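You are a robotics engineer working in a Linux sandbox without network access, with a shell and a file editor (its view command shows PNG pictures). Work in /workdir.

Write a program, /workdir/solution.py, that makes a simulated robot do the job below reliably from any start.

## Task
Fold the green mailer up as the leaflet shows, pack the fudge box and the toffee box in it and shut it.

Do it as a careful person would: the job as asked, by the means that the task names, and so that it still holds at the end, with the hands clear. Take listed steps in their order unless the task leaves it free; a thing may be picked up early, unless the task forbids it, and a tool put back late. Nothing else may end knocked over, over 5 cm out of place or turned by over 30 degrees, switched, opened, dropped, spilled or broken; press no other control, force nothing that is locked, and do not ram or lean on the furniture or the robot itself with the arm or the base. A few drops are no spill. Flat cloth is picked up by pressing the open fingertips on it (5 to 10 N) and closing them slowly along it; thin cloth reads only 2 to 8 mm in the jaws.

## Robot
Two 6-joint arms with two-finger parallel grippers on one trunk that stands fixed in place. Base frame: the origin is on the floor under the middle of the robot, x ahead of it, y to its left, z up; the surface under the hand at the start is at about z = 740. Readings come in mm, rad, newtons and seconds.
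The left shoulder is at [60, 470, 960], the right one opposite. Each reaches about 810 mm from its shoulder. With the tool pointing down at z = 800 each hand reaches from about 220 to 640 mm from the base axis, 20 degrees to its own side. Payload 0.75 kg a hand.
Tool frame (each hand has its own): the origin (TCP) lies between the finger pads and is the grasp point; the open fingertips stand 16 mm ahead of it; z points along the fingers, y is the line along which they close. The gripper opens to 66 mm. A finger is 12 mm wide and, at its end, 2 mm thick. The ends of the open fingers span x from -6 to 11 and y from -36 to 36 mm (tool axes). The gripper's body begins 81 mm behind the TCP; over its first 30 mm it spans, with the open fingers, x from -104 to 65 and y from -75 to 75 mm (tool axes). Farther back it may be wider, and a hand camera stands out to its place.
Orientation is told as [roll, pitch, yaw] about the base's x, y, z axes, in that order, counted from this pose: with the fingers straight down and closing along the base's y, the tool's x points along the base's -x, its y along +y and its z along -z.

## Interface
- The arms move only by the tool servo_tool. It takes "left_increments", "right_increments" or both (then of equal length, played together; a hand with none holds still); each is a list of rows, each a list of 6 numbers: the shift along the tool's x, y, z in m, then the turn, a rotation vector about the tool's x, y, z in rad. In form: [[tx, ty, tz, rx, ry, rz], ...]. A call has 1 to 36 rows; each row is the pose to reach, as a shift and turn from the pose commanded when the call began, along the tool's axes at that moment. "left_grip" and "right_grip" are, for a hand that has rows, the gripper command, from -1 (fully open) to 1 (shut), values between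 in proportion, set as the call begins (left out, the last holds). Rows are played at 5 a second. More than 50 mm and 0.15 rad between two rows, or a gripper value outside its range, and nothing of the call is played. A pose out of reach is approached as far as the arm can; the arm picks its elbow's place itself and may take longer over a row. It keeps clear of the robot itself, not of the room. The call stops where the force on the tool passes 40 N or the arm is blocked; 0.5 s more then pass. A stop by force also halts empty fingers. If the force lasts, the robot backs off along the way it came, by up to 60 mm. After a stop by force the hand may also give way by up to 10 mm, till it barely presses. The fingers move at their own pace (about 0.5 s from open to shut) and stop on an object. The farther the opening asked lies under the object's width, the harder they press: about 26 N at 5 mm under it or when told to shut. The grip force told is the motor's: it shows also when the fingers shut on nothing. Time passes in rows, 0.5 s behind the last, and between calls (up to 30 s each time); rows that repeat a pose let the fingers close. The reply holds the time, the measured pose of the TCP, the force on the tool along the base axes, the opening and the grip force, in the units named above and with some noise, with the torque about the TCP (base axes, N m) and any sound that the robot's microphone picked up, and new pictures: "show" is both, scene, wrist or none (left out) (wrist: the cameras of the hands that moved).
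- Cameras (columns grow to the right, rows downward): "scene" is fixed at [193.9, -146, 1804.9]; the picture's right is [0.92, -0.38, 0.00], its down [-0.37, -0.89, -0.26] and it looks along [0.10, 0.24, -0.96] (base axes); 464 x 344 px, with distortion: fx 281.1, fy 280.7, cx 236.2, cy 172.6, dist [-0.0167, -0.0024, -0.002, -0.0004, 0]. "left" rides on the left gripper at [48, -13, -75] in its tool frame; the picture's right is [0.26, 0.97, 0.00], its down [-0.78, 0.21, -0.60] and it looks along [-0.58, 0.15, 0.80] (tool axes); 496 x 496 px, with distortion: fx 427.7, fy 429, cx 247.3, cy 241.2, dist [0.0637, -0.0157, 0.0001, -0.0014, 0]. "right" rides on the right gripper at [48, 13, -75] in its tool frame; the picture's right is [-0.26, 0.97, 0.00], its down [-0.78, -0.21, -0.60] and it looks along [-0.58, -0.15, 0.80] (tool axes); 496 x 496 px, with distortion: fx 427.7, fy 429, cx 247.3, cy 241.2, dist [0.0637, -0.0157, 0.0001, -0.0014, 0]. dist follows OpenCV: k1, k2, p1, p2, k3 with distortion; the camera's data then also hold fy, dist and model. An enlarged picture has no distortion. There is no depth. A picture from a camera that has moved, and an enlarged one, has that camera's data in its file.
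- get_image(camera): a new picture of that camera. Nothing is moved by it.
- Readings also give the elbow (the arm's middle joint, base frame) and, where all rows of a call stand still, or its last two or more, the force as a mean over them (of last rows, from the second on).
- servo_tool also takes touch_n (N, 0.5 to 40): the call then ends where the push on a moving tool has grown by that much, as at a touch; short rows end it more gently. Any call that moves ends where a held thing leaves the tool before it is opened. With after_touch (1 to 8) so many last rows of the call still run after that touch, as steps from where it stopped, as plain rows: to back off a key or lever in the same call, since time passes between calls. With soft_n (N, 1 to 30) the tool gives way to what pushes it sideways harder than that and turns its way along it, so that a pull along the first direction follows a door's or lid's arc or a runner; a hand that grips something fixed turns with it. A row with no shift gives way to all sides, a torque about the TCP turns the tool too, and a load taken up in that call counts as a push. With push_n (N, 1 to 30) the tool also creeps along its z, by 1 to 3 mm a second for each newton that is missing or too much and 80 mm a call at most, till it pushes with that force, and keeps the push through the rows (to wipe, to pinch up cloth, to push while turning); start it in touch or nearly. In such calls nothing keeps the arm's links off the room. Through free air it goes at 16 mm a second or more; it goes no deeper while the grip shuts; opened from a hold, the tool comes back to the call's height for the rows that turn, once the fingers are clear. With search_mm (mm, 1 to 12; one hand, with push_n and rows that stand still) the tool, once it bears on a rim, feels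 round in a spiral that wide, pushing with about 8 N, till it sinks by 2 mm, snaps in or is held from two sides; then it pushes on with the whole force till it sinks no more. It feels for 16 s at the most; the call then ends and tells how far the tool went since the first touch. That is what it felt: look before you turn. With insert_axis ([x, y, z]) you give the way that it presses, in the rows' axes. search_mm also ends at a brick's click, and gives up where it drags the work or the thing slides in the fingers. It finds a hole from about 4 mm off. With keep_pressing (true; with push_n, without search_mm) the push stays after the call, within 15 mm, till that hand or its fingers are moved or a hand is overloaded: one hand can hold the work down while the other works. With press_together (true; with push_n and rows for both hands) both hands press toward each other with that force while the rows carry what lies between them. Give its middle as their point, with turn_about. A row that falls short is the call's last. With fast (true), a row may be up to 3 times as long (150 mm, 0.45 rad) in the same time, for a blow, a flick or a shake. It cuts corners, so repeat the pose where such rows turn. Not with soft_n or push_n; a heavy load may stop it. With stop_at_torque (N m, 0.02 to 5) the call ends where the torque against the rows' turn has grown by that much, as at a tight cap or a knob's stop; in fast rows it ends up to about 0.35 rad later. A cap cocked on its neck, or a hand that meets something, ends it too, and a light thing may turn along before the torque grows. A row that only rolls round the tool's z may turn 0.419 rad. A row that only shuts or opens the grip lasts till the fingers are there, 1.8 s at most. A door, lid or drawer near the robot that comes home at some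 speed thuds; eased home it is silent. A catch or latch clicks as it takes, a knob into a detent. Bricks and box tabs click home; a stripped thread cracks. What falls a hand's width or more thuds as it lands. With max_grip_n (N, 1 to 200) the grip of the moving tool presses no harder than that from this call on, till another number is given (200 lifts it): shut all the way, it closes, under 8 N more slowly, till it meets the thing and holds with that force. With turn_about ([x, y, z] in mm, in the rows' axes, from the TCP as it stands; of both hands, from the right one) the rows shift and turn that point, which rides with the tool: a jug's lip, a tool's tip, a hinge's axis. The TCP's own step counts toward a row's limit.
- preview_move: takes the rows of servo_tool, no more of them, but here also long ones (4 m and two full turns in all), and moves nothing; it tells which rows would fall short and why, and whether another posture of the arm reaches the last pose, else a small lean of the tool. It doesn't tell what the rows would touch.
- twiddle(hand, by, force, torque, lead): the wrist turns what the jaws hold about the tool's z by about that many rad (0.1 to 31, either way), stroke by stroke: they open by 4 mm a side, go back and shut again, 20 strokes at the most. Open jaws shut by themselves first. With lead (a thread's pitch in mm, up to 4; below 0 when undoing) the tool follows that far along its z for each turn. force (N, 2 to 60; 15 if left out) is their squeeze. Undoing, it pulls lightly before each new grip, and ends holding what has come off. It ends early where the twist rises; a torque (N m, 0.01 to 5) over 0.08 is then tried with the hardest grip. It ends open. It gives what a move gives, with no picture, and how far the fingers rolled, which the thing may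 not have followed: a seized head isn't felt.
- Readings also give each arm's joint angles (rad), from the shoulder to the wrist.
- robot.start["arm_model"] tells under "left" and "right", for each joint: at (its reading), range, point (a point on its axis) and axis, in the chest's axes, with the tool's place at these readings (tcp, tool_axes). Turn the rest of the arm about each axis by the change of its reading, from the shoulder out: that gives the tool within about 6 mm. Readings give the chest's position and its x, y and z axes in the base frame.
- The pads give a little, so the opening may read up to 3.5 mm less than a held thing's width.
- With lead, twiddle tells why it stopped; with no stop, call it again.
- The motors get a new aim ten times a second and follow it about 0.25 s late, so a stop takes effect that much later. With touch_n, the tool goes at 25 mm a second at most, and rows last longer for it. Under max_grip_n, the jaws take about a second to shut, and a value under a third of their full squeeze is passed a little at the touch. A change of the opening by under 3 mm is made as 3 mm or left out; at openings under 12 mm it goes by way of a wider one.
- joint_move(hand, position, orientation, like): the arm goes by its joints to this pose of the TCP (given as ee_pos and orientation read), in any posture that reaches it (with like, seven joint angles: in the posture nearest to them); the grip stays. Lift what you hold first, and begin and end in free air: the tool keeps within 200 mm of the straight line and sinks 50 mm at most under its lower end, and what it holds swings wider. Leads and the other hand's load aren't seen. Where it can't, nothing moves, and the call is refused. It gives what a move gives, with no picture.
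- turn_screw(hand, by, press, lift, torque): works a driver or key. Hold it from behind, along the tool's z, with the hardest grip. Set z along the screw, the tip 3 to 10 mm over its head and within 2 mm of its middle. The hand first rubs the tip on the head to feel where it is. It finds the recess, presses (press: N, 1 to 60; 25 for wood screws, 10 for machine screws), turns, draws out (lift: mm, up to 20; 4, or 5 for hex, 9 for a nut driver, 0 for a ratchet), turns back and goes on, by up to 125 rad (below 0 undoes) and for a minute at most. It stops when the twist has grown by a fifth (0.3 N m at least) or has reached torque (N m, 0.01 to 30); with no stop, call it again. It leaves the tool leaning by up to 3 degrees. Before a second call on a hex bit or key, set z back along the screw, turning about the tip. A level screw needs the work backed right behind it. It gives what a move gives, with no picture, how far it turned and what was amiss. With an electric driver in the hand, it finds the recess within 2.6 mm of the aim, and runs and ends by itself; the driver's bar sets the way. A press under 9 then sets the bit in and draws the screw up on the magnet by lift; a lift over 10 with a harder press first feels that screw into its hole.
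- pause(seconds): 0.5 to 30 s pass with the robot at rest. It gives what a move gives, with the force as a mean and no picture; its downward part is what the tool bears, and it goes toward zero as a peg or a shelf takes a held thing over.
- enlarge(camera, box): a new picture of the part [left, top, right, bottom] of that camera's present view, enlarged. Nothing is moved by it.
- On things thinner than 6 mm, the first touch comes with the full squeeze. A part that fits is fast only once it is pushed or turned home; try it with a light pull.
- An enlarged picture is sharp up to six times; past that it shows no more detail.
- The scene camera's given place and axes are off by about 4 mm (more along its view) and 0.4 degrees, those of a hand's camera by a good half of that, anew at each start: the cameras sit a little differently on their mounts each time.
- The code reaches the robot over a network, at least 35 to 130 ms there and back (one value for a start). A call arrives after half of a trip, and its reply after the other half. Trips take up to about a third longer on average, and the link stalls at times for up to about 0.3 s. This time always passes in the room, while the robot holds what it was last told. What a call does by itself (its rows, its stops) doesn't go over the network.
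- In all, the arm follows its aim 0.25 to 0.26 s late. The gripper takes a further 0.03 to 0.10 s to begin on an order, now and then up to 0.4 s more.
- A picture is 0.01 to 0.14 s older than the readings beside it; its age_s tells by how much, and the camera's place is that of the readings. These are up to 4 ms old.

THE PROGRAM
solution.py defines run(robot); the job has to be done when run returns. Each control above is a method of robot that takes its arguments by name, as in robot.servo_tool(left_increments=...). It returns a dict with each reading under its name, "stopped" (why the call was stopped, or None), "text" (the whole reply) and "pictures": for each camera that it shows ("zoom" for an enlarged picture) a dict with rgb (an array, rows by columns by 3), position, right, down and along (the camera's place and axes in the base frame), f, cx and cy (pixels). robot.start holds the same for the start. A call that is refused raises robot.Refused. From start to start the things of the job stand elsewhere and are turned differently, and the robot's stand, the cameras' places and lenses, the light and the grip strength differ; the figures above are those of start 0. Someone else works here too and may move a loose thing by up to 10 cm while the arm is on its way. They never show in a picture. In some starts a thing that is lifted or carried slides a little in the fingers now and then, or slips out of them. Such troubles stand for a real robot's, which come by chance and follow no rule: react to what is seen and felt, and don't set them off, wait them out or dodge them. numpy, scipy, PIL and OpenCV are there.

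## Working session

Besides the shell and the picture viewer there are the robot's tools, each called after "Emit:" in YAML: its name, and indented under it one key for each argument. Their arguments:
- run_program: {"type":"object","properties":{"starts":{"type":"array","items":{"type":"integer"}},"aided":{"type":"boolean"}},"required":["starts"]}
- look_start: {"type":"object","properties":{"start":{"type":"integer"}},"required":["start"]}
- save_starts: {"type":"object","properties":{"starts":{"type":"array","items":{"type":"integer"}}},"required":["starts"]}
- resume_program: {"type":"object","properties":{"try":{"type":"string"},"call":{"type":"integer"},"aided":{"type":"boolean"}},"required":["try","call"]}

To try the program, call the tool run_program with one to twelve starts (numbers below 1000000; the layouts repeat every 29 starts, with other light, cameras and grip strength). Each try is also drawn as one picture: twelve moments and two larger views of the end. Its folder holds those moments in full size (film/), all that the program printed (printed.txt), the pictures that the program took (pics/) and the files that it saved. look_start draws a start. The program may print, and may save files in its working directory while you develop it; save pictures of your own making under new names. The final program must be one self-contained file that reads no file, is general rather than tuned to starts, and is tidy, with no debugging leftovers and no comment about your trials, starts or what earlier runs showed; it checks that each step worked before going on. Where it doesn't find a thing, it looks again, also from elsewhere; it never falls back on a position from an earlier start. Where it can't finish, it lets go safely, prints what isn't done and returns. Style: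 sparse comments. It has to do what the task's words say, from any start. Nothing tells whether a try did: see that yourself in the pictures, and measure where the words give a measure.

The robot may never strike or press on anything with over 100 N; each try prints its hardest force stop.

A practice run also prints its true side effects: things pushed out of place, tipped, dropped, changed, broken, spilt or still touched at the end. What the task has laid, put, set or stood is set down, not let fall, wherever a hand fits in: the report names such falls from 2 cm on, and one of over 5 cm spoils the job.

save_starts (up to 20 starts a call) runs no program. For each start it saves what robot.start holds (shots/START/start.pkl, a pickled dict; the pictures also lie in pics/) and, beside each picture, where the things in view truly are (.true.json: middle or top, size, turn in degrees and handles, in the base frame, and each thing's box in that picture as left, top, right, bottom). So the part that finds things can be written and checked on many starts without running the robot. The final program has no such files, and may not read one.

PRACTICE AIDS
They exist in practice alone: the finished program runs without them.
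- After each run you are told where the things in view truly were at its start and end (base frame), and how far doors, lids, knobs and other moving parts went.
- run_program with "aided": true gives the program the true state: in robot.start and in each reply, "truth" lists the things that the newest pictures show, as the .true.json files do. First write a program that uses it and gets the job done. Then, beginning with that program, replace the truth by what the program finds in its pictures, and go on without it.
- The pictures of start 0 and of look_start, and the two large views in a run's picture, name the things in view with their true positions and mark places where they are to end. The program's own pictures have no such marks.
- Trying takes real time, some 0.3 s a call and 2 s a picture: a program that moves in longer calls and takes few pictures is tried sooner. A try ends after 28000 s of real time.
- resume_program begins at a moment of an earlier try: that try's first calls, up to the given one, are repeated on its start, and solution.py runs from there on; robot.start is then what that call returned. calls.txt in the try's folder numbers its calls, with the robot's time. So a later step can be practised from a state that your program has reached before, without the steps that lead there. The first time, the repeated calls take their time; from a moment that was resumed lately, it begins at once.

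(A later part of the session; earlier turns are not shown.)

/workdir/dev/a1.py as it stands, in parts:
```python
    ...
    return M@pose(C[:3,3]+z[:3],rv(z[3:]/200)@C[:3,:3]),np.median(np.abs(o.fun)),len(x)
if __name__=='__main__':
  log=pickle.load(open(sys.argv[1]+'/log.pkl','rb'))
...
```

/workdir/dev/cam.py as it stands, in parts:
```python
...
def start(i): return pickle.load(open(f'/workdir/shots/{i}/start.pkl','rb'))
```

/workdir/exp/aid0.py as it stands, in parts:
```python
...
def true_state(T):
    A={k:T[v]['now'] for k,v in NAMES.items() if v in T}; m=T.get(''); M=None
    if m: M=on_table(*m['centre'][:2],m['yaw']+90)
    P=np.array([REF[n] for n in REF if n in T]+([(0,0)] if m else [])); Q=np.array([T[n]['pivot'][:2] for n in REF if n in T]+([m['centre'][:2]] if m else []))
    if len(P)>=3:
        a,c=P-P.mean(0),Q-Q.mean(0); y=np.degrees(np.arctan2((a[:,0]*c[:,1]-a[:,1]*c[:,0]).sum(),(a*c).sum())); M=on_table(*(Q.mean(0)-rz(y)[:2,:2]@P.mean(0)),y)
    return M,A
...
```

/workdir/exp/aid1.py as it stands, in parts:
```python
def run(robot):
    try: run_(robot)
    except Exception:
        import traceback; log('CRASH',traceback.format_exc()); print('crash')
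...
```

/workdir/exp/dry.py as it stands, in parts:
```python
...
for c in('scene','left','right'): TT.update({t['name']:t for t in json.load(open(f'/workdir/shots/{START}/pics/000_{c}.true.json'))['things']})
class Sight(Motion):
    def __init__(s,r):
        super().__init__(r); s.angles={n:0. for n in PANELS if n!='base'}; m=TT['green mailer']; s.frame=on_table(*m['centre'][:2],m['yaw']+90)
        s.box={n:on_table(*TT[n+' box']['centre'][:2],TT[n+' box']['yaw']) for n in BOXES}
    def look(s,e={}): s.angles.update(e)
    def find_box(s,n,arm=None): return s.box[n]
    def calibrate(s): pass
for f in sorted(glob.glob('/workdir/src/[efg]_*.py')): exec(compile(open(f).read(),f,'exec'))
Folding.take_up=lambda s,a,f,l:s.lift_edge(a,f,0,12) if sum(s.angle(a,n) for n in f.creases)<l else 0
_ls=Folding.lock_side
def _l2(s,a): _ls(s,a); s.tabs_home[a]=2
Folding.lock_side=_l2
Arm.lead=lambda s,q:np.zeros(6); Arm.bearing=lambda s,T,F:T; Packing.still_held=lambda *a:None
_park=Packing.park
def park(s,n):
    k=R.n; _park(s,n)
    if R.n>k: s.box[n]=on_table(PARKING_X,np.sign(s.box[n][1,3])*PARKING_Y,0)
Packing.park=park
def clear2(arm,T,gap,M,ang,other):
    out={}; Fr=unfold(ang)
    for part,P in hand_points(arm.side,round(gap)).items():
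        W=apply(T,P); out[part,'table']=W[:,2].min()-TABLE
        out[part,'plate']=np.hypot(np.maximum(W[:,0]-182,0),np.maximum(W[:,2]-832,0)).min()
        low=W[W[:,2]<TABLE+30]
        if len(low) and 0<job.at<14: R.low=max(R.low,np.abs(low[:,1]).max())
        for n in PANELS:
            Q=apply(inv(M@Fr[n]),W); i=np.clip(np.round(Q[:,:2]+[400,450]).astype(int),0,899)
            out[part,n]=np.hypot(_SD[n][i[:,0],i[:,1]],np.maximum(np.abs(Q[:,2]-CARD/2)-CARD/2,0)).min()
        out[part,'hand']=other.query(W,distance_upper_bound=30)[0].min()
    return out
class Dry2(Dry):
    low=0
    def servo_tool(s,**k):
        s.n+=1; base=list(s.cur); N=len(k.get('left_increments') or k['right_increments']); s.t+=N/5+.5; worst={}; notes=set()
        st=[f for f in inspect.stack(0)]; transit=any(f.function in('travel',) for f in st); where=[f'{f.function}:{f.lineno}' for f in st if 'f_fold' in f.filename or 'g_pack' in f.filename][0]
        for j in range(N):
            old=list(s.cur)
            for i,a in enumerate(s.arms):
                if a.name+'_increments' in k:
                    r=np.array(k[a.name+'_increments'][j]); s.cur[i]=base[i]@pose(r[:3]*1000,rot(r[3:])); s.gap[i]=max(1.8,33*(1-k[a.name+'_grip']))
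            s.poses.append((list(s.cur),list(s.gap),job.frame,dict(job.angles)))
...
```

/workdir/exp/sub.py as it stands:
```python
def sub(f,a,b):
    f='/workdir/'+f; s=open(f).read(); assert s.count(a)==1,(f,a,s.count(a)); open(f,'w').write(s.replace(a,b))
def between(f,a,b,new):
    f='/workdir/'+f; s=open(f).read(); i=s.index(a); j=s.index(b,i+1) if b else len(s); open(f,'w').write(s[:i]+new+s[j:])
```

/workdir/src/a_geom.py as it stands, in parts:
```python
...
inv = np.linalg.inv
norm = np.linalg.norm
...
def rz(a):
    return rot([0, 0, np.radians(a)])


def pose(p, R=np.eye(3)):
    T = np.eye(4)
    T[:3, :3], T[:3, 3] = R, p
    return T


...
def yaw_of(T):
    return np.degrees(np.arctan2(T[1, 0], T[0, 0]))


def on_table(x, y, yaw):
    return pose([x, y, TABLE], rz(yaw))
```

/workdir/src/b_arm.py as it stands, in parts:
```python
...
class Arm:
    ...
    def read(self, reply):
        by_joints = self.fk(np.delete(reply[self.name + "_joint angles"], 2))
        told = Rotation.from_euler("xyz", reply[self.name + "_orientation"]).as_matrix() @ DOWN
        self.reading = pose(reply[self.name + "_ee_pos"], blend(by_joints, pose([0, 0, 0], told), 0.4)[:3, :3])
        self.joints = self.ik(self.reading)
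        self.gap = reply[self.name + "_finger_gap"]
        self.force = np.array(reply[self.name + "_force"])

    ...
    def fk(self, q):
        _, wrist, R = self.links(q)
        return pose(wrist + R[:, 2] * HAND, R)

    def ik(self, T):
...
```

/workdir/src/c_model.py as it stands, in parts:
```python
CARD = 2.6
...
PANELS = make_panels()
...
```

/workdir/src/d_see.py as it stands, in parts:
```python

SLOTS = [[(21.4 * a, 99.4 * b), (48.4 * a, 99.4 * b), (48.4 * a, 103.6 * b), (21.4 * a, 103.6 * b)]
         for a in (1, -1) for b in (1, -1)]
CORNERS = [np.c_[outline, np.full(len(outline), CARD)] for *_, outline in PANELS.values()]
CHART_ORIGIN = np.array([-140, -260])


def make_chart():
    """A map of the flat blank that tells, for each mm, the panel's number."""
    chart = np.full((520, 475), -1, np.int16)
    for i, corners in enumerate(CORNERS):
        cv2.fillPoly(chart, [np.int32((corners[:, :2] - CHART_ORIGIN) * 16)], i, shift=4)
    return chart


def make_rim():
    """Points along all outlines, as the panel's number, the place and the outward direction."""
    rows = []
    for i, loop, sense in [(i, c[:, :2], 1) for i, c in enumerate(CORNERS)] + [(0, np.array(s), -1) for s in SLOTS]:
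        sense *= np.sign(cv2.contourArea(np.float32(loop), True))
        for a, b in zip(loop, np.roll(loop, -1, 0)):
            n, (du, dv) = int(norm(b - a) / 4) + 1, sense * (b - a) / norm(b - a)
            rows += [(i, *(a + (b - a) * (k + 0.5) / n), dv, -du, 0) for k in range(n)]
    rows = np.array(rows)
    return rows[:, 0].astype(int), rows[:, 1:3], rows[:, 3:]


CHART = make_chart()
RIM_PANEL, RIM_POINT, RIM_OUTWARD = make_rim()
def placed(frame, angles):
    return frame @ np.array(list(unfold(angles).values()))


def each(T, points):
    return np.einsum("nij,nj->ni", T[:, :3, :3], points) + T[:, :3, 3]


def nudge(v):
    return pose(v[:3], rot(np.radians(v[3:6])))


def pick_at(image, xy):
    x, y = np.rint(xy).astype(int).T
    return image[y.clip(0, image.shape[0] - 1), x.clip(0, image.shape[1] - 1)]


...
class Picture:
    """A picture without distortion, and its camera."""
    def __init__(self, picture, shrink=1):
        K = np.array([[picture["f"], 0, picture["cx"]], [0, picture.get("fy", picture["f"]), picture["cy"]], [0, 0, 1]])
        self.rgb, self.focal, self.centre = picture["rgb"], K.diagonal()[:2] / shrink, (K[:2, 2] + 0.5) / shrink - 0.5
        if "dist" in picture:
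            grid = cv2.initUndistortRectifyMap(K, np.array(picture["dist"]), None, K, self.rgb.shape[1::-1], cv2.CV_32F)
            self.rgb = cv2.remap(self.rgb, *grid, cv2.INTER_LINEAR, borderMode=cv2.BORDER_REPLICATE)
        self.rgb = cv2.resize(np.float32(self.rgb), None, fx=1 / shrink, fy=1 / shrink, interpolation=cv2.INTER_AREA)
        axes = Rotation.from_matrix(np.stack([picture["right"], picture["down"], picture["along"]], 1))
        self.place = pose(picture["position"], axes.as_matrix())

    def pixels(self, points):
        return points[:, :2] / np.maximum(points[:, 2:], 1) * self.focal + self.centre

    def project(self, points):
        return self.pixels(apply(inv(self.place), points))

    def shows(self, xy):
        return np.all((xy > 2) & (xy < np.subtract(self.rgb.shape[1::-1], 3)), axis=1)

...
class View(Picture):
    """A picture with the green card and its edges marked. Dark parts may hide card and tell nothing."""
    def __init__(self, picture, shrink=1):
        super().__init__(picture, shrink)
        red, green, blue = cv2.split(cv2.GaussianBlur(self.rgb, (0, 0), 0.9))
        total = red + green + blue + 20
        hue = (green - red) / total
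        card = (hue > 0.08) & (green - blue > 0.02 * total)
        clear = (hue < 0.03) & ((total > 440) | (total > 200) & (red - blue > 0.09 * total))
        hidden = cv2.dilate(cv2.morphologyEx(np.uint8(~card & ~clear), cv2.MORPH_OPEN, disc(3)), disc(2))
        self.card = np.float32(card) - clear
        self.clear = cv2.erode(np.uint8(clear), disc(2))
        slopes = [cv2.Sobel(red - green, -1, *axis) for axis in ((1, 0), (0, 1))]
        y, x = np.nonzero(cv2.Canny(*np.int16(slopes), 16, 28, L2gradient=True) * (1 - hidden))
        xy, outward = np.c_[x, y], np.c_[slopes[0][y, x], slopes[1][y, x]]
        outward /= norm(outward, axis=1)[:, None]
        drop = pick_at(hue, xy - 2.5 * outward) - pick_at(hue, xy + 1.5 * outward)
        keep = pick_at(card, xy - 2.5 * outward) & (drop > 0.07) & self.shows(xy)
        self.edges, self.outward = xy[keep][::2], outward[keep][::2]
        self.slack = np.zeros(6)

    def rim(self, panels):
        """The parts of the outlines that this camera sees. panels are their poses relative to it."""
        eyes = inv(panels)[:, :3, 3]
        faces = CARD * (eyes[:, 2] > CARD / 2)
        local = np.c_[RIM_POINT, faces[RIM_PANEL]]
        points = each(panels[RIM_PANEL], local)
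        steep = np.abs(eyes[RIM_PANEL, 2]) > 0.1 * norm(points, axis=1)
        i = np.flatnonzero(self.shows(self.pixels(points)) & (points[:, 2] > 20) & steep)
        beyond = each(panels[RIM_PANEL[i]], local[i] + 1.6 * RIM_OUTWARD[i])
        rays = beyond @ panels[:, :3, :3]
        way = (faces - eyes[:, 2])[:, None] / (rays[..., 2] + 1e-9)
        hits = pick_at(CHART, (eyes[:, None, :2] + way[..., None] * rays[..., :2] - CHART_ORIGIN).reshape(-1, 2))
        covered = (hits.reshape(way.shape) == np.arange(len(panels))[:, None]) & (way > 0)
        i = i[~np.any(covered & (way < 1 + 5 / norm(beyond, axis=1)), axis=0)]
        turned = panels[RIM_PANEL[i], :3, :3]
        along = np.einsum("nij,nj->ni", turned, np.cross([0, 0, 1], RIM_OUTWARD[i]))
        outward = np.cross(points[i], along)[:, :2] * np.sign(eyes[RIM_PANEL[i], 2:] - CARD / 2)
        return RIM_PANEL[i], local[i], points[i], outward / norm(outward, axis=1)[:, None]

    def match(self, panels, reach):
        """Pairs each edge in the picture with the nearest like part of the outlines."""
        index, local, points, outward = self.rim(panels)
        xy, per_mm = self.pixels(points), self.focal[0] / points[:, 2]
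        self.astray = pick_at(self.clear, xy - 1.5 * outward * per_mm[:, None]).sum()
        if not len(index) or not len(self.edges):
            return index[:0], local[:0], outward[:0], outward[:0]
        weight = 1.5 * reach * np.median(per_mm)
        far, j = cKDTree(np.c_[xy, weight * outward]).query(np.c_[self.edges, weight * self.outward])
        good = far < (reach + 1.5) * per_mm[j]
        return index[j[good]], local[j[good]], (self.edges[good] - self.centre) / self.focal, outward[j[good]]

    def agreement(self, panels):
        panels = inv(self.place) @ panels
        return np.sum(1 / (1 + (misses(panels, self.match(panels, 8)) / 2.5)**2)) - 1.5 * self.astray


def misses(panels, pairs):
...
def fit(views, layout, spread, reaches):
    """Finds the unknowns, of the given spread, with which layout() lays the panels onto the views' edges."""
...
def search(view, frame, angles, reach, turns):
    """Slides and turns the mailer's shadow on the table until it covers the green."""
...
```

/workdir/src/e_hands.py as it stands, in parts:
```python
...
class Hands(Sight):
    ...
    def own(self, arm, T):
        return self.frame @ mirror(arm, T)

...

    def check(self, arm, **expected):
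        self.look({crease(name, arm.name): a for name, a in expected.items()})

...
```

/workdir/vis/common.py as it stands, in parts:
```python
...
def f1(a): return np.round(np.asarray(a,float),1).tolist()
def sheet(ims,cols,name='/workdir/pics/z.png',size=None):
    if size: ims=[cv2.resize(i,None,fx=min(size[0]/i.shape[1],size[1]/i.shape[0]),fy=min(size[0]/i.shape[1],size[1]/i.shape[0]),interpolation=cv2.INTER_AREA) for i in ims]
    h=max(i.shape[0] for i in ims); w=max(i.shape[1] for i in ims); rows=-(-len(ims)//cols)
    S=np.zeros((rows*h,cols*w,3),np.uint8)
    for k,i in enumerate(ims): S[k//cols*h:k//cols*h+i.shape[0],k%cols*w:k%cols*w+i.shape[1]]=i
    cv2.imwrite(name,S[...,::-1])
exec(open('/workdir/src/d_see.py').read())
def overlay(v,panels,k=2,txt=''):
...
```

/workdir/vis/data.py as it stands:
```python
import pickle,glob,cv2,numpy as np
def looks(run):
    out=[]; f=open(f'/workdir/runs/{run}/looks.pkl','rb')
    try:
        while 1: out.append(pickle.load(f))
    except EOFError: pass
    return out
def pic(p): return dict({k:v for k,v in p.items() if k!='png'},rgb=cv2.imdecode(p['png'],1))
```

View /workdir/pics/z.png

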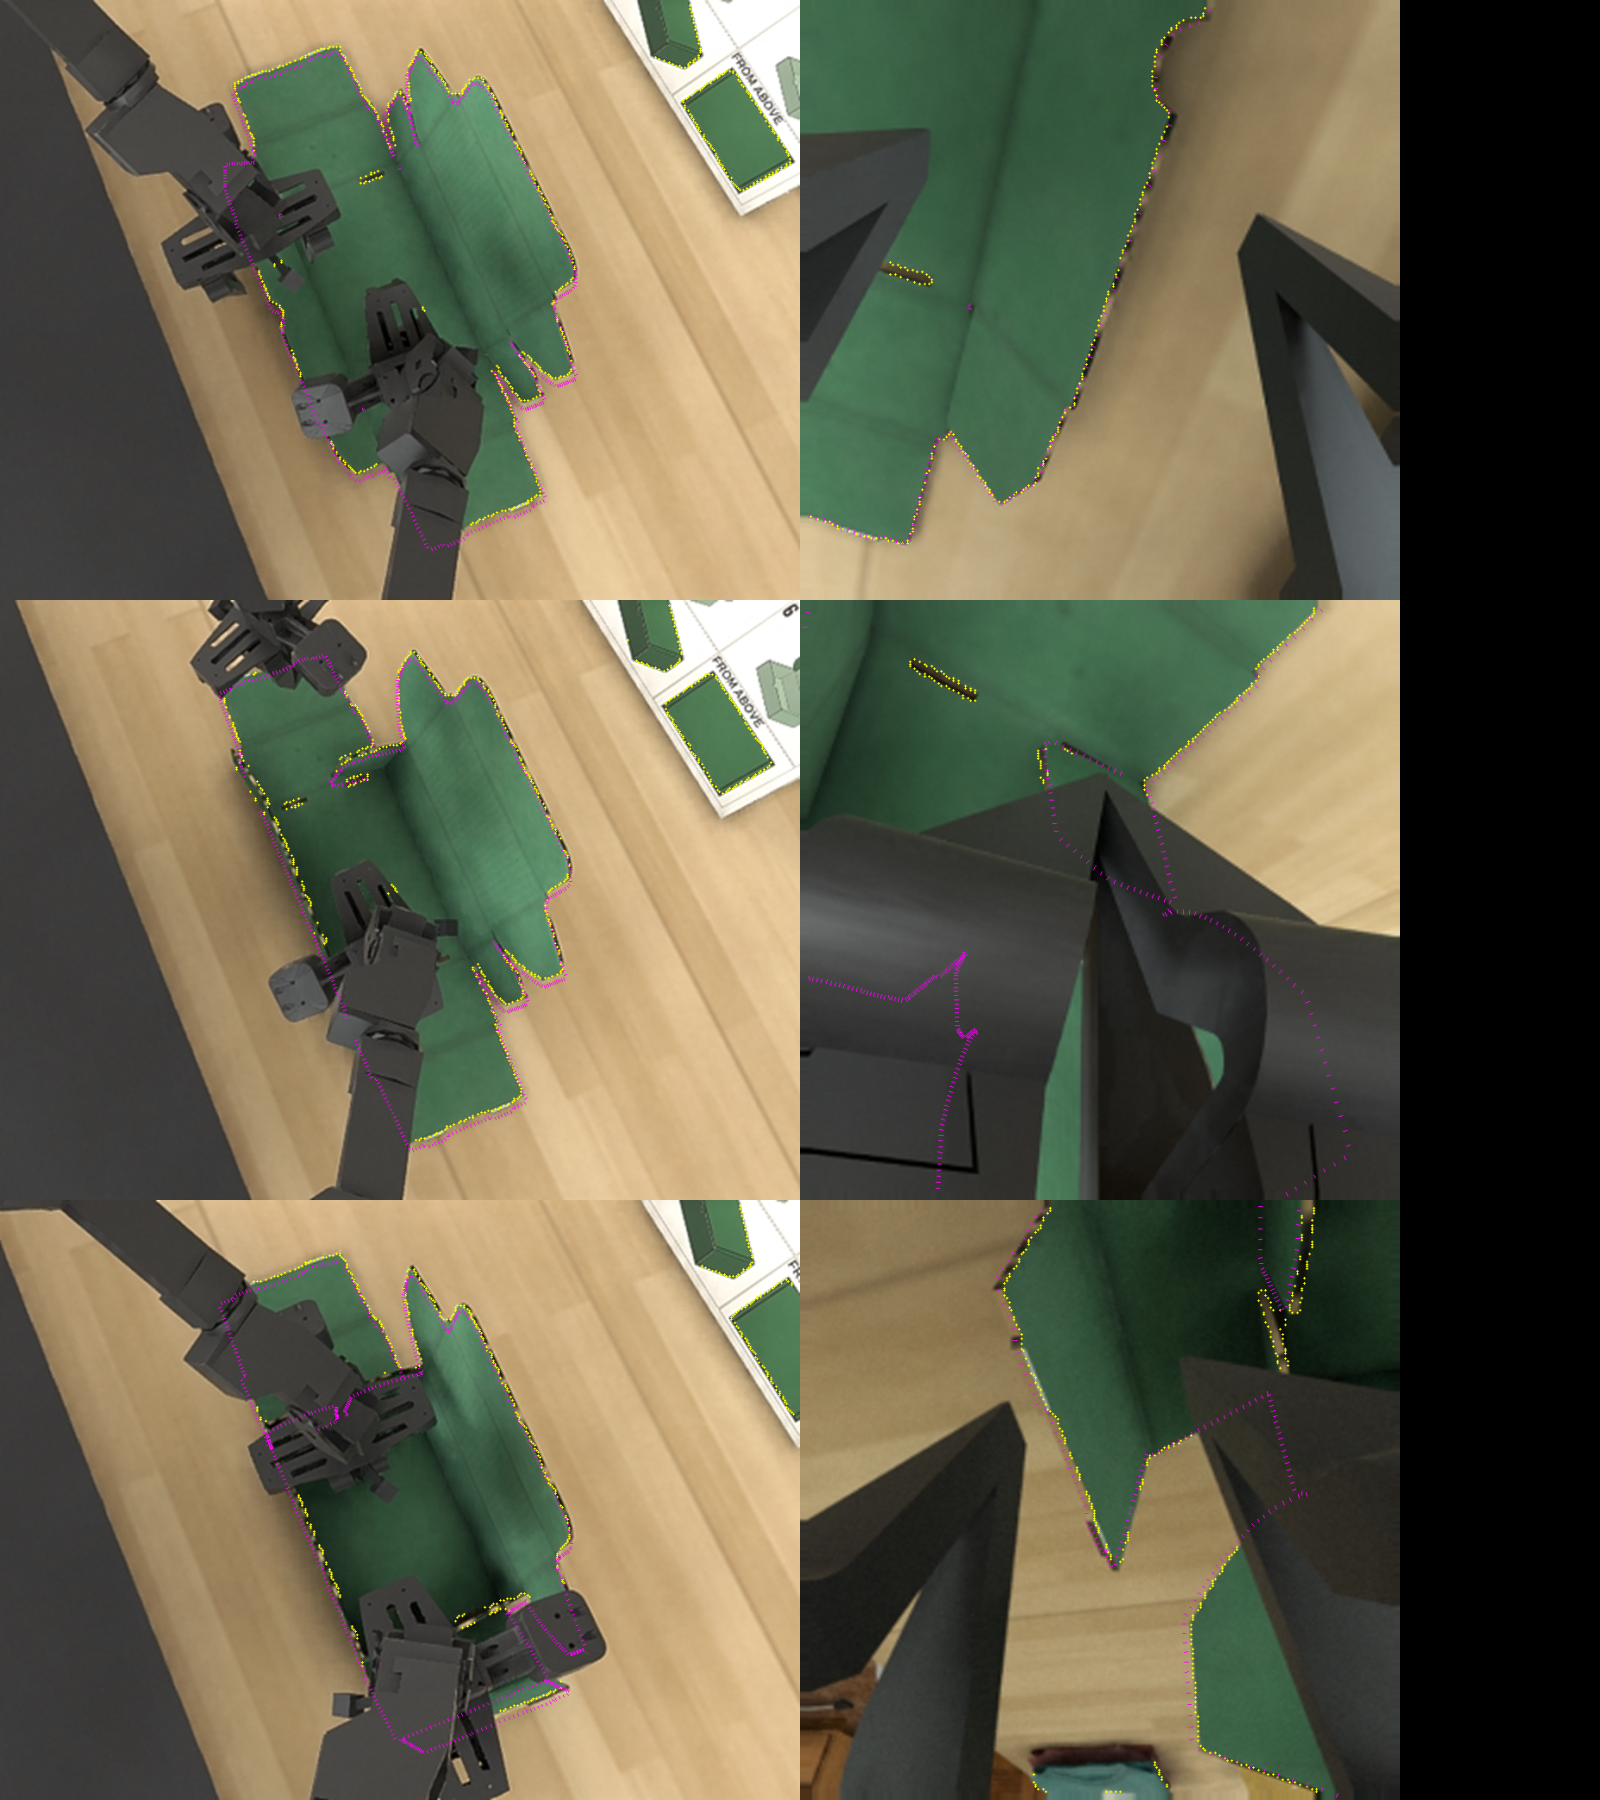

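```bash
cd /workdir && python3 - <<'E'
exec(open('/workdir/exp/sub.py').read())
sub('src/d_see.py','''    for i, corners in enumerate(CORNERS):
        cv2.fillPoly(chart, [np.int32((corners[:, :2] - CHART_ORIGIN) * 16)], i, shift=4)
    return chart
''','''    for i, loop in [(i, c[:, :2]) for i, c in enumerate(CORNERS)] + [(-1, slot) for slot in SLOTS]:
        cv2.fillPoly(chart, [np.int32((loop - CHART_ORIGIN) * 16)], i, shift=4)
    return chart
''')
sub('src/d_see.py','''SLOTS = [[(21.4 * a, 99.4 * b), (48.4 * a, 99.4 * b), (48.4 * a, 103.6 * b), (21.4 * a, 103.6 * b)]
         for a in (1, -1) for b in (1, -1)]''','''SLOTS = [np.array([(21.4, 99.4), (48.4, 99.4), (48.4, 103.6), (21.4, 103.6)]) * (a, b) for a in (1, -1) for b in (1, -1)]''')
sub('src/d_see.py','[(0, np.array(s), -1) for s in SLOTS]','[(0, slot, -1) for slot in SLOTS]')
between('src/d_see.py','    def rim(self','    def agreement','''    def rim(self, panels):
        """Where this camera sees green end. panels are their poses relative to it."""
        eyes = inv(panels)[:, :3, 3]
        faces = CARD * (eyes[:, 2] > CARD / 2)
        local = np.c_[RIM_POINT, faces[RIM_PANEL]]
        points = each(panels[RIM_PANEL], local)
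        i = np.flatnonzero(self.shows(self.pixels(points)) & (points[:, 2] > 20))
        beyond = each(panels[RIM_PANEL[i]], local[i] + 1.6 * RIM_OUTWARD[i])
        rays = beyond @ panels[:, :3, :3]
        way = (faces - eyes[:, 2])[:, None] / (rays[..., 2] + 1e-9)
        hits = pick_at(CHART, (eyes[:, None, :2] + way[..., None] * rays[..., :2] - CHART_ORIGIN).reshape(-1, 2))
        hits = (hits.reshape(way.shape) == np.arange(len(panels))[:, None]) & (way > 0)
        free = ~np.any(hits & (way < 1 + 5 / norm(beyond, axis=1)), axis=0)
        cut_shows = np.sum((eyes[RIM_PANEL[i]] - local[i]) * RIM_OUTWARD[i], axis=1) > 0.25 * norm(beyond, axis=1)
        near, far = i[free], i[free & cut_shows & hits.any(axis=0)]
        i, sense = np.r_[near, far], np.r_[np.ones(len(near)), -np.ones(len(far))]
        index = RIM_PANEL[i]
        local = np.c_[RIM_POINT[i], CARD / 2 + sense * (faces[index] - CARD / 2)]
        points = each(panels[index], local)
        along = each(panels[index], local + np.cross([0, 0, 1], RIM_OUTWARD[i])) - points
        outward = np.cross(points, along)[:, :2] * (local[:, 2:] - CARD / 2)
        return index, local, points, outward / norm(outward, axis=1)[:, None]

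    def match(self, panels, reach):
        """Pairs each edge in the picture with the nearest like part of the outlines."""
        index, local, points, outward = self.rim(panels)
        xy, per_mm = self.pixels(points), self.focal[0] / points[:, 2]
        self.astray = pick_at(self.clear, xy - 1.5 * outward * per_mm[:, None]).sum()
        if not len(index) or not len(self.edges):
            return index[:0], local[:0], outward[:0], outward[:0]
        weight = 1.5 * reach * np.median(per_mm)
        far, j = cKDTree(np.c_[xy, weight * outward]).query(np.c_[self.edges, weight * self.outward])
        good = far < (reach + 1.5) * per_mm[j]
        return index[j[good]], local[j[good]], (self.edges[good] - self.centre) / self.focal, outward[j[good]]

''')
open('src/d_see.py','a').write('''

class Sight(Motion):
    """Keeps track of where the mailer is and how far each crease is bent."""

    def __init__(self, robot):
        super().__init__(robot)
        self.angles = {name: 0.0 for name in list(PANELS)[1:]}
        self.frame = on_table(300, 0, 0)
        self.scene, self.scene_mount = Picture(robot.start["pictures"]["scene"]), np.eye(4)

    def scene_picture(self, points, margin):
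        xy = self.scene.project(points)
        margin *= self.scene.focal[0] / norm(points.mean(axis=0) - self.scene.place[:3, 3])
        box = np.r_[np.maximum(xy.min(axis=0) - margin, 0), np.minimum(xy.max(axis=0) + margin, self.scene.size)]
        return self.robot.enlarge(camera="scene", box=[int(x) for x in box])["pictures"]["zoom"]

    def scene_view(self, margin=50):
        corners = np.vstack(list(map(apply, placed(self.frame, self.angles), CORNERS)))
        view = View(self.scene_picture(corners, margin))
        view.place = view.place @ self.scene_mount
        return view

    def wrist_view(self, arm, kind=View):
        view = kind(self.robot.get_image(camera=arm.name)["pictures"][arm.name], 2)
        view.arm, view.joints, view.in_hand = arm, arm.joints, inv(arm.reading) @ view.place
        view.place = arm.pose @ view.in_hand @ arm.mount
        return view

    def refine(self, views, frame, angles, loose, reaches):
        """Fits the mailer's place and the bent creases. Hand cameras get some slack of their own."""
        names = [name for name in angles if name in loose or angles[name]]
        spread = np.r_[5, 5, 2, [8 if name in loose else 1.2 for name in names], np.tile(SLACK, len(views) - 1)]

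        def unpack(z):
            return frame @ pose([*z[:2], 0], rz(z[2])), {**angles, **{n: angles[n] + d for n, d in zip(names, z[3:])}}

        def places(z):
            return [views[0].place] + [v.place @ nudge(d) for v, d in zip(views[1:], z[3 + len(names):].reshape(-1, 6))]

        z = fit(views, lambda z: inv(np.array(places(z)))[:, None] @ placed(*unpack(z)), spread, reaches)
        score = sum(view.agreement(inv(place) @ placed(*unpack(z))) for view, place in zip(views, places(z)))
        return score, *unpack(z)

    def scan(self, views, frame, angles, name, guess):
        """The angle of one crease that agrees best with the views."""
        def score(a):
            panels = placed(frame, {**angles, name: a})
            return sum(v.agreement(inv(v.place) @ panels) for v in views) - 10 * min(abs(a - guess) / 20, 1)

        low, high = sorted([guess, self.angles[name]])
        return max([guess, angles[name], *np.arange(max(low - 24, LEAST.get(name, -24)), high + 25, 4)], key=score)

    def track(self, views, expected):
        hoped = {**self.angles, **expected}
        frames = [self.frame, search(views[0], self.frame, hoped, 120, range(-24, 25, 4))]
        _, frame, _ = max((self.refine(views, f, hoped, expected, (10, 6)) for f in frames), key=first)
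        trials = [hoped]
        for angles in (dict(hoped), dict(self.angles)) if expected else ():
            for name in [*expected] * min(len(expected), 2):
                angles[name] = self.scan(views, frame, angles, name, expected[name])
            trials.append(angles)
        fits = [self.refine(views, frame, angles, expected, (6, 4, 3)) for angles in trials]
        _, self.frame, self.angles = max(fits, key=lambda f: f[0] - sum(
            10 * min(abs(f[2][name] - a) / 20, 1) for name, a in expected.items()))

    def adjust(self, scene_views, wrist_views):
        """Finds the arms' joint errors and the cameras' true places from views of the flat blank."""
        def layout(z):
            panels, errors = placed(self.frame @ pose([*z[:2], 0], rz(z[2])), self.angles), dict(zip(self.arms, z[9:].reshape(2, 12)))
            places = [v.place @ inv(self.scene_mount) @ nudge(z[3:9]) for v in scene_views]
            places += [v.arm.fk(v.joints + np.radians(errors[v.arm][:6])) @ v.in_hand @ nudge(errors[v.arm][6:])
                       for v in wrist_views]
            return inv(np.array(places))[:, None] @ panels

        spread = np.r_[15, 15, 3, 3, 3, 5, 0.3, 0.3, 0.3, [1, 1, 1, 2, 2, 4, 1.5, 1.5, 1.5, 0.2, 0.2, 0.2] * 2]
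        z = fit(scene_views + wrist_views, layout, spread, (30, 30, 20, 12, 8, 5, 3, 3))
        self.frame, self.scene_mount = self.frame @ pose([*z[:2], 0], rz(z[2])), nudge(z[3:9])
        for arm, errors in zip(self.arms, z[9:].reshape(2, 12)):
            goal = arm.ik(arm.goal) - arm.offsets
            arm.offsets, arm.mount = np.radians(errors[:6]), nudge(errors[6:])
            arm.goal = arm.fk(goal + arm.offsets)
        return z, [v.agreement(p) / max(len(v.edges), 1) for v, p in zip(scene_views + wrist_views, layout(z))]
''')
sub('src/d_see.py','''        panels = inv(self.place) @ panels
        return''','''        return''')
sub('src/d_see.py','''        self.slack = np.zeros(6)
''','')
sub('src/d_see.py','CHART_ORIGIN = np.array([-140, -260])\n','''CHART_ORIGIN = np.array([-140, -260])
SLACK = [1.2, 1.2, 1.2, 0.3, 0.3, 0.3]
LEAST = {"lid": -60, "front": 0, "back": 0, **{f"{s} {n}": 0 for s in ("left", "right") for n in ("outer", "top", "inner")}}
''')
sub('src/d_see.py','def each(T','def first(items):\n    return items[0]\n\n\ndef each(T')
sub('src/d_see.py','''        axes = Rotation''','''        self.size = np.array(self.rgb.shape[1::-1])
        axes = Rotation''')
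sub('src/d_see.py','np.subtract(self.rgb.shape[1::-1], 3)','self.size - 3')
E
cat > vis/replay.py <<'E'
exec(open('/workdir/vis/common.py').read())
class Rob:
    def __init__(s,start): s.start=pickle.load(open(f'/workdir/shots/{start%29}/start.pkl','rb'))
    def get_image(s,camera): return dict(pictures={camera:pic(s.rec['pics'][camera])})
    def enlarge(s,camera,box): return dict(pictures=dict(zoom=pic(s.rec['pics']['zoom'])))
def load(job,r):
    job.robot.rec=r
    for a in job.arms: a.joints,a.reading=r['arms'][a.name]['joints'],r['arms'][a.name]['reading']
def views_of(job,r):
    load(job,r); return [job.scene_view()]+[job.wrist_view(a) for a in job.arms if a.name in r['pics'] and not r['arms'][a.name]['holding']]
def replay(run,show=(),quiet=False,upto=999):
    L=looks(run); job=Sight(Rob(int(run.split('start')[1]))); A={}; cal=[]; G=np.eye(4); ims=[]; last=None; errs=[]
    for i,r in enumerate(L[:upto]):
        M_,A_=true_state(r['truth']); A.update(A_); t=time.time()
        if r['kind']=='cal':
            load(job,r); cal+=[job.wrist_view(a) for a in job.arms]
        if r['kind']!='look': continue
        if M_ is not None: M=M_
        if i==0:
            job.frame=search(View(pic(r['pics']['scene'])),job.frame,job.angles,280,range(-180,180,4))
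        elif np.abs(r['frame']-last).max()>.01: job.frame=G@r['frame']
        V=views_of(job,r); last=M
        if cal:
            z,q=job.adjust([V[0]],cal); cal=[]; G=job.frame@inv(M)
            print(i,'CAL',f1(z[:3]),f1(z[3:9]),f1(z[9:15]),f1(z[21:27]),np.round(q,2).tolist(),'gauge',f1(job.frame[:2,3]-M[:2,3]),f1(yaw_of(G)),round(time.time()-t,1)); continue
        if i==0: V=V[:1]
        job.track(V,r['expected'])
        E=inv(G@M)@job.frame; bad={n:(round(job.angles[n]),round(A_[n])) for n in A_ if n in job.angles and abs(job.angles[n]-A_[n])>(2.5 if n in('back','lid') else 4)}
        errs.append([*E[:2,3],yaw_of(E)])
        if not quiet or bad or norm(E[:2,3])>2.5 or abs(yaw_of(E))>1: print(i,r['step'][4:16],f1(errs[-1]),{n.replace('left ','L').replace('right ','R'):v for n,v in bad.items()},[n for n in r['expected']][:1],round(time.time()-t,1))
        if i in show: ims+=[overlay(v,placed(job.frame,job.angles),2 if k==0 else 2.8,str(i)) for k,v in enumerate(V)]
    e=np.array(errs[8:]); print(run,'rms',f1(np.sqrt((e**2).mean(0))),'max',f1(np.abs(e).max(0)))
    if ims: sheet(ims,3,size=(620,465))
    return job
if __name__=='__main__':
    replay(sys.argv[1],eval(sys.argv[2]) if len(sys.argv)>2 else (),len(sys.argv)>3)
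E
export OMP_NUM_THREADS=1 OPENBLAS_NUM_THREADS=1; time python3 vis/replay.py 068_start0
```

```text
0 ng out the w [4.1, 7.9, -0.4] {} [] 0.6
7 CAL [-4.1, -7.6, 0.5] [0.6, 1.2, 3.0, -0.3, -0.0, -0.4] [-0.8, -0.2, 0.3, 1.7, -0.3, 3.0] [0.0, -0.1, -0.3, 1.4, -0.4, -0.2] [-0.31, 0.46, -0.56, 0.27, 0.0, 0.28, 0.05, 0.16, 0.23, 0.18, -0.08, 0.1, 0.0] gauge [-0.1, 0.2] 0.2 0.7
12 ng out the w [0.1, 0.1, -0.1] {} [] 0.2
13 ng out the w [-0.1, 0.1, -0.0] {} [] 0.2
14 ng out the w [-0.3, 0.4, -0.0] {} [] 0.2
15 ng out the w [-0.1, 0.2, -0.1] {} [] 0.2
16 ng out the w [-0.5, 0.8, -0.2] {} [] 0.2
17 ng out the w [-0.4, 0.6, -0.1] {} [] 0.3
18 ng out the w [0.1, 0.5, 0.1] {} [] 0.3
19 ng out the w [0.1, 0.6, 0.1] {} [] 0.2
20 ng out the w [-0.5, 0.6, -0.2] {} [] 0.2
21 ng out the w [-0.5, 0.5, -0.2] {} [] 0.2
28 CAL [1.8, -0.3, 0.2] [1.4, 1.2, 3.3, -0.3, 0.0, -0.5] [-0.8, 0.2, -0.1, 1.5, -0.2, 2.9] [-0.1, 0.3, -0.7, 1.5, -0.3, -0.4] [0.51, 0.83, 0.79, 0.89, 0.76, 0.73, 0.6, 0.8, 0.74, 0.78, 0.7, 0.29, 0.44] gauge [1.9, 0.4] 0.2 0.8
29 back wall [-0.1, 0.2, -0.1] {} [] 0.2
30 back wall [0.0, 0.2, 0.2] {} ['left wing'] 0.3
31 back wall [0.0, -0.0, 0.2] {} [] 0.2
32 back wall [0.2, -0.1, 0.2] {'back': (62, 55), 'lid': (0, 9), 'Lwing': (-6, 1)} ['back'] 1.0
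33 back wall [-0.5, 0.2, 0.2] {'back': (61, 54), 'lid': (0, 9), 'Lwing': (-5, 2)} [] 0.1
34 back wall [-0.2, 0.3, 0.3] {'Lwing': (-5, 3)} ['back'] 2.0
35 back wall [-0.3, 0.6, 0.1] {'Lwing': (-5, 3)} [] 0.2
36 back wall [0.3, 0.9, 0.0] {'back': (93, 84), 'Lwing': (-5, -1)} [] 0.2
37 back wall [-0.0, 0.7, 0.0] {'back': (93, 79), 'lid': (3, 7), 'Lwing': (-5, 0)} [] 0.2
38 back wall [-0.1, 0.2, -0.0] {'back': (93, 79), 'lid': (3, 7), 'Lwing': (-5, 0)} [] 0.2
39 back wall [0.1, 0.5, 0.0] {} ['back'] 0.5
40 front wall [0.7, 0.9, 0.2] {'front': (0, 15)} [] 0.2
41 front wall [-0.1, 0.3, 0.0] {} ['front'] 0.4
42 front wall [-0.2, 0.2, 0.0] {} [] 0.2
43 front wall [-0.4, 0.1, 0.1] {'Rfront ear': (-4, -9)} ['front'] 1.1
44 left back ea [-0.4, 0.4, 0.1] {'Rfront ear': (-4, -9)} [] 0.2
45 left back ea [-0.5, 0.3, -0.0] {'Rfront ear': (-4, -9)} ['left back ear'] 1.2
46 left front e [-0.3, 0.2, 0.1] {'Rfront ear': (-4, -9)} ['left front ear'] 0.5
47 right back e [-0.4, 0.1, 0.3] {'Rfront ear': (-4, -9)} [] 0.2
48 right back e [-0.5, 0.5, 0.2] {'Rfront ear': (-5, -9)} ['right back ear'] 1.2
49 right front  [-0.4, 0.2, 0.1] {} ['right front ear'] 0.5
50 ing the back [-0.5, 0.5, -0.0] {} ['back'] 0.4
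51 right side w [-0.3, 0.2, 0.2] {} [] 0.2
52 right side w [-0.6, 0.4, -0.0] {'Rinner': (10, 5)} ['right top'] 0.6
53 right side w [0.4, 0.2, 0.3] {} ['right outer'] 1.1
54 right side w [0.2, 0.5, 0.3] {} ['right outer'] 1.7
55 ing the lid  [-0.1, 0.3, 0.2] {} [] 0.2
56 ing the lid  [-0.5, 0.2, -0.1] {} ['back'] 0.9
57 left side wa [-0.6, 0.2, 0.1] {'Ltop': (12, 17), 'Linner': (9, 2)} ['left top'] 0.6
58 left side wa [-0.2, 0.2, 0.2] {'Linner': (8, 4)} ['left outer'] 1.1
59 left side wa [-0.4, 0.4, -0.0] {} ['left outer'] 1.7
60 tuck flap [-0.2, 0.6, -0.0] {'Rback ear': (85, 90)} ['tuck'] 1.2
61 left wing [-0.1, 0.7, -0.1] {'Rback ear': (85, 90)} [] 0.2
62 left wing [-0.1, -0.1, 0.1] {'Rback ear': (85, 90)} ['left wing'] 1.3
63 right wing [-0.5, -0.6, 0.3] {'Rback ear': (85, 90)} [] 0.3
64 right wing [-0.3, -0.1, -0.0] {'Lback ear': (85, 90)} ['right wing'] 1.5
67 ing the toff [-0.0, -0.2, 0.0] {} [] 0.2
68 ing the toff [0.1, -0.3, 0.2] {} [] 0.2
72 ing the fudg [0.1, 0.1, -0.1] {'Lback ear': (85, 90)} [] 0.3
73 ing the fudg [-0.4, -0.1, 0.4] {'Lback ear': (85, 90)} [] 0.3
75 ting the lid [-0.6, 0.1, 0.1] {'Rback ear': (85, 90)} [] 0.2
76 ting the lid [-0.6, -1.2, -0.2] {'lid': (21, 32)} ['lid'] 1.2
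77 ting the lid [-0.5, -1.0, -0.2] {'lid': (85, 91)} ['lid'] 1.3
78 ting the lid [-0.2, -1.0, -0.2] {'lid': (86, 91)} [] 0.3
068_start0 rms [0.4, 0.5, 0.2] max [0.7, 1.2, 0.4]
real	0m32.554s
user	0m32.515s
sys	0m0.189s
```

```bash
cd /workdir && python3 - <<'E'
exec(open('/workdir/exp/sub.py').read())
sub('src/d_see.py','''        self.frame, self.scene_mount = self.frame @ pose''','''        q = [v.agreement(p) / max(len(v.edges), 1) for v, p in zip(scene_views + wrist_views, layout(z))]
        self.frame, self.scene_mount = self.frame @ pose''')
between('src/d_see.py','        return z, [v.agr',None,'        return z, q\n')
E
export OMP_NUM_THREADS=1 OPENBLAS_NUM_THREADS=1; (python3 vis/replay.py 068_start2 "()" q > /tmp/a.txt &  python3 vis/replay.py 068_start0 "(57,60,76,77)" q | grep -E "CAL|rms"; wait); cat /tmp/a.txt
```

```text
7 CAL [-4.1, -7.6, 0.5] [0.6, 1.2, 3.0, -0.3, -0.0, -0.4] [-0.8, -0.2, 0.3, 1.7, -0.3, 3.0] [0.0, -0.1, -0.3, 1.4, -0.4, -0.2] [0.87, 0.93, 0.89, 0.96, 0.0, 0.71, 0.58, 0.95, 0.91, 0.95, 0.91, 0.33, 0.0] gauge [-0.1, 0.2] 0.2 0.7
28 CAL [1.8, -0.3, 0.2] [1.4, 1.2, 3.3, -0.3, 0.0, -0.5] [-0.8, 0.2, -0.1, 1.5, -0.2, 2.9] [-0.1, 0.3, -0.7, 1.5, -0.3, -0.4] [0.72, 0.94, 0.94, 0.96, 0.98, 0.76, 0.69, 0.92, 0.89, 0.9, 0.87, 0.3, 0.45] gauge [1.9, 0.4] 0.2 1.0
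068_start0 rms [0.4, 0.5, 0.2] max [0.7, 1.2, 0.4]
0 ng out the w [3.1, 8.9, -0.1] {} [] 0.8
7 CAL [0.2, -8.7, -0.1] [-1.5, -1.3, 1.7, 0.3, 0.0, -0.0] [0.8, 0.3, 0.1, -1.3, -2.3, -1.2] [-0.6, -0.3, 0.2, 1.1, -0.5, -0.7] [0.91, 0.81, 0.9, 0.98, 0.94, 0.63, 0.65, 0.83, 0.85, 0.88, 0.96, 0.31, 0.5] gauge [3.2, 0.6] -0.2 1.1
24 CAL [-0.1, -0.3, -0.1] [-2.9, -1.1, 2.7, 0.3, 0.1, 0.1] [0.8, 0.4, 0.0, -1.3, -2.3, -1.4] [-0.6, -0.1, 0.1, 1.1, -0.4, -0.6] [0.81, 0.89, 0.94, 0.97, 0.97, 0.65, 0.71, 0.85, 0.79, 0.95, 0.88, 0.28, 0.94] gauge [2.7, -0.0] -0.3 1.2
32 back wall [2.6, -2.9, 0.6] {'back': (64, 56), 'lid': (0, 9), 'Lwing': (-4, 2)} ['back'] 1.9
33 back wall [0.7, -1.9, 0.2] {'back': (63, 56), 'lid': (0, 8), 'Lwing': (-4, 2)} [] 0.3
34 back wall [0.1, -1.1, -0.1] {'Lback ear': (-4, -13), 'Lwing': (-3, 4)} ['back'] 3.2
35 back wall [0.0, -1.3, -0.1] {'Lback ear': (-4, -13), 'Lwing': (-3, 4)} [] 0.2
36 back wall [2.2, -2.9, -0.7] {'back': (93, 88), 'Lback ear': (-4, -13)} [] 0.2
37 back wall [3.1, -2.4, -0.7] {'back': (92, 87), 'Lback ear': (-4, -13), 'Lwing': (-3, 6)} [] 0.2
38 back wall [2.8, -1.9, -0.9] {'back': (90, 87), 'Lback ear': (-4, -13), 'Lwing': (-3, 10)} [] 0.2
39 back wall [0.2, -1.1, -0.3] {'Lback ear': (-4, -13), 'Lwing': (-3, 8)} ['back'] 0.7
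40 front wall [-0.2, -1.6, -0.1] {'front': (0, 15)} [] 0.2
41 front wall [-0.3, -1.9, -0.1] {'Lwing': (-3, 8)} ['front'] 0.4
42 front wall [-0.2, -1.4, -0.1] {'Lwing': (-3, 8)} [] 0.2
43 front wall [-0.2, -1.2, 0.1] {'Lwing': (-3, 8)} ['front'] 1.3
44 left back ea [-0.1, -0.5, -0.2] {'Lwing': (-3, 8)} [] 0.2
45 left back ea [-0.9, -1.4, -0.2] {'Lwing': (-3, 8)} ['left back ear'] 1.4
46 left front e [-0.2, -1.0, -0.1] {'Lwing': (-2, 8)} ['left front ear'] 0.6
47 right back e [-0.3, -1.1, -0.2] {'Lwing': (-2, 8)} [] 0.3
51 right side w [0.5, -1.0, -0.1] {'Lwing': (-2, 8)} [] 0.3
52 right side w [0.1, -0.9, 0.1] {'Rtop': (11, 18), 'Rinner': (10, 2)} ['right top'] 0.6
53 right side w [-0.4, -1.0, -0.2] {'Lwing': (-2, 8), 'Rinner': (10, 5)} ['right outer'] 1.1
54 right side w [0.2, -1.2, 0.0] {'front': (83, 88), 'Rback ear': (86, 90)} ['right outer'] 1.9
55 ing the lid  [0.5, -1.1, 0.0] {'Lwing': (-1, 8)} [] 0.2
56 ing the lid  [0.3, -1.0, -0.0] {'Lwing': (-1, 8), 'Rback ear': (86, 90)} ['back'] 1.1
57 left side wa [0.2, -1.4, 0.1] {'Ltop': (12, 18), 'Linner': (10, 3), 'Lwing': (-1, 8), 'Rback ear': (86, 90)} ['left top'] 1.0
58 left side wa [-0.3, -0.8, 0.0] {'front': (84, 88), 'Lwing': (-1, 8), 'Rback ear': (86, 90)} ['left outer'] 1.9
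59 left side wa [-1.1, -1.6, 0.1] {'front': (84, 89), 'Ltop': (85, 80), 'Lwing': (-1, 8), 'Rback ear': (86, 90)} ['left outer'] 2.8
60 tuck flap [-1.0, -1.4, -0.0] {'front': (84, 89), 'Ltop': (85, 80), 'Lwing': (0, 8), 'Rback ear': (86, 90)} ['tuck'] 1.2
61 left wing [-0.4, -1.4, 0.2] {'Ltop': (85, 80), 'Lwing': (1, 8), 'Rback ear': (86, 90)} [] 0.2
62 left wing [-0.9, -0.9, 0.1] {'Ltop': (85, 80), 'Lwing': (87, 94), 'Rback ear': (86, 90)} ['left wing'] 1.3
63 right wing [-0.0, -1.0, -0.2] {'Lback ear': (82, 90), 'Ltop': (85, 80), 'Lwing': (87, 94), 'Rback ear': (86, 90)} [] 0.3
64 right wing [-0.7, -1.3, 0.1] {'Lback ear': (82, 90), 'Ltop': (85, 80), 'Rback ear': (85, 90)} ['right wing'] 1.7
67 ing the toff [-0.4, -1.2, 0.0] {'Ltop': (85, 80), 'Lwing': (87, 94)} [] 0.3
68 ing the toff [0.0, -1.2, 0.1] {'Lback ear': (82, 90), 'Ltop': (85, 80), 'Lwing': (88, 94)} [] 0.3
72 ing the fudg [-0.4, -0.4, -0.1] {'Lback ear': (82, 90), 'Ltop': (85, 80), 'Lwing': (88, 94), 'Rback ear': (85, 90)} [] 0.3
73 ing the fudg [0.1, -1.1, -0.3] {'Lback ear': (82, 90), 'Ltop': (85, 80), 'Lwing': (88, 94)} [] 0.3
75 ting the lid [-0.0, -0.8, -0.2] {'Ltop': (85, 80), 'Lwing': (88, 94), 'Rback ear': (85, 90)} [] 0.3
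76 ting the lid [-0.7, -0.8, -0.0] {'Ltop': (85, 80), 'Lwing': (88, 94)} ['lid'] 1.2
77 ting the lid [-0.7, -1.1, -0.2] {'lid': (86, 91), 'Ltop': (85, 80), 'Lwing': (88, 94), 'Rtop': (85, 90), 'Rinner': (95, 89)} ['lid'] 1.3
78 ting the lid [-0.4, -0.9, 0.1] {'lid': (86, 91), 'Ltop': (85, 80), 'Lwing': (88, 94), 'Rtop': (85, 90), 'Rinner': (95, 89)} [] 0.4
068_start2 rms [0.9, 1.3, 0.3] max [3.1, 2.9, 0.9]
```

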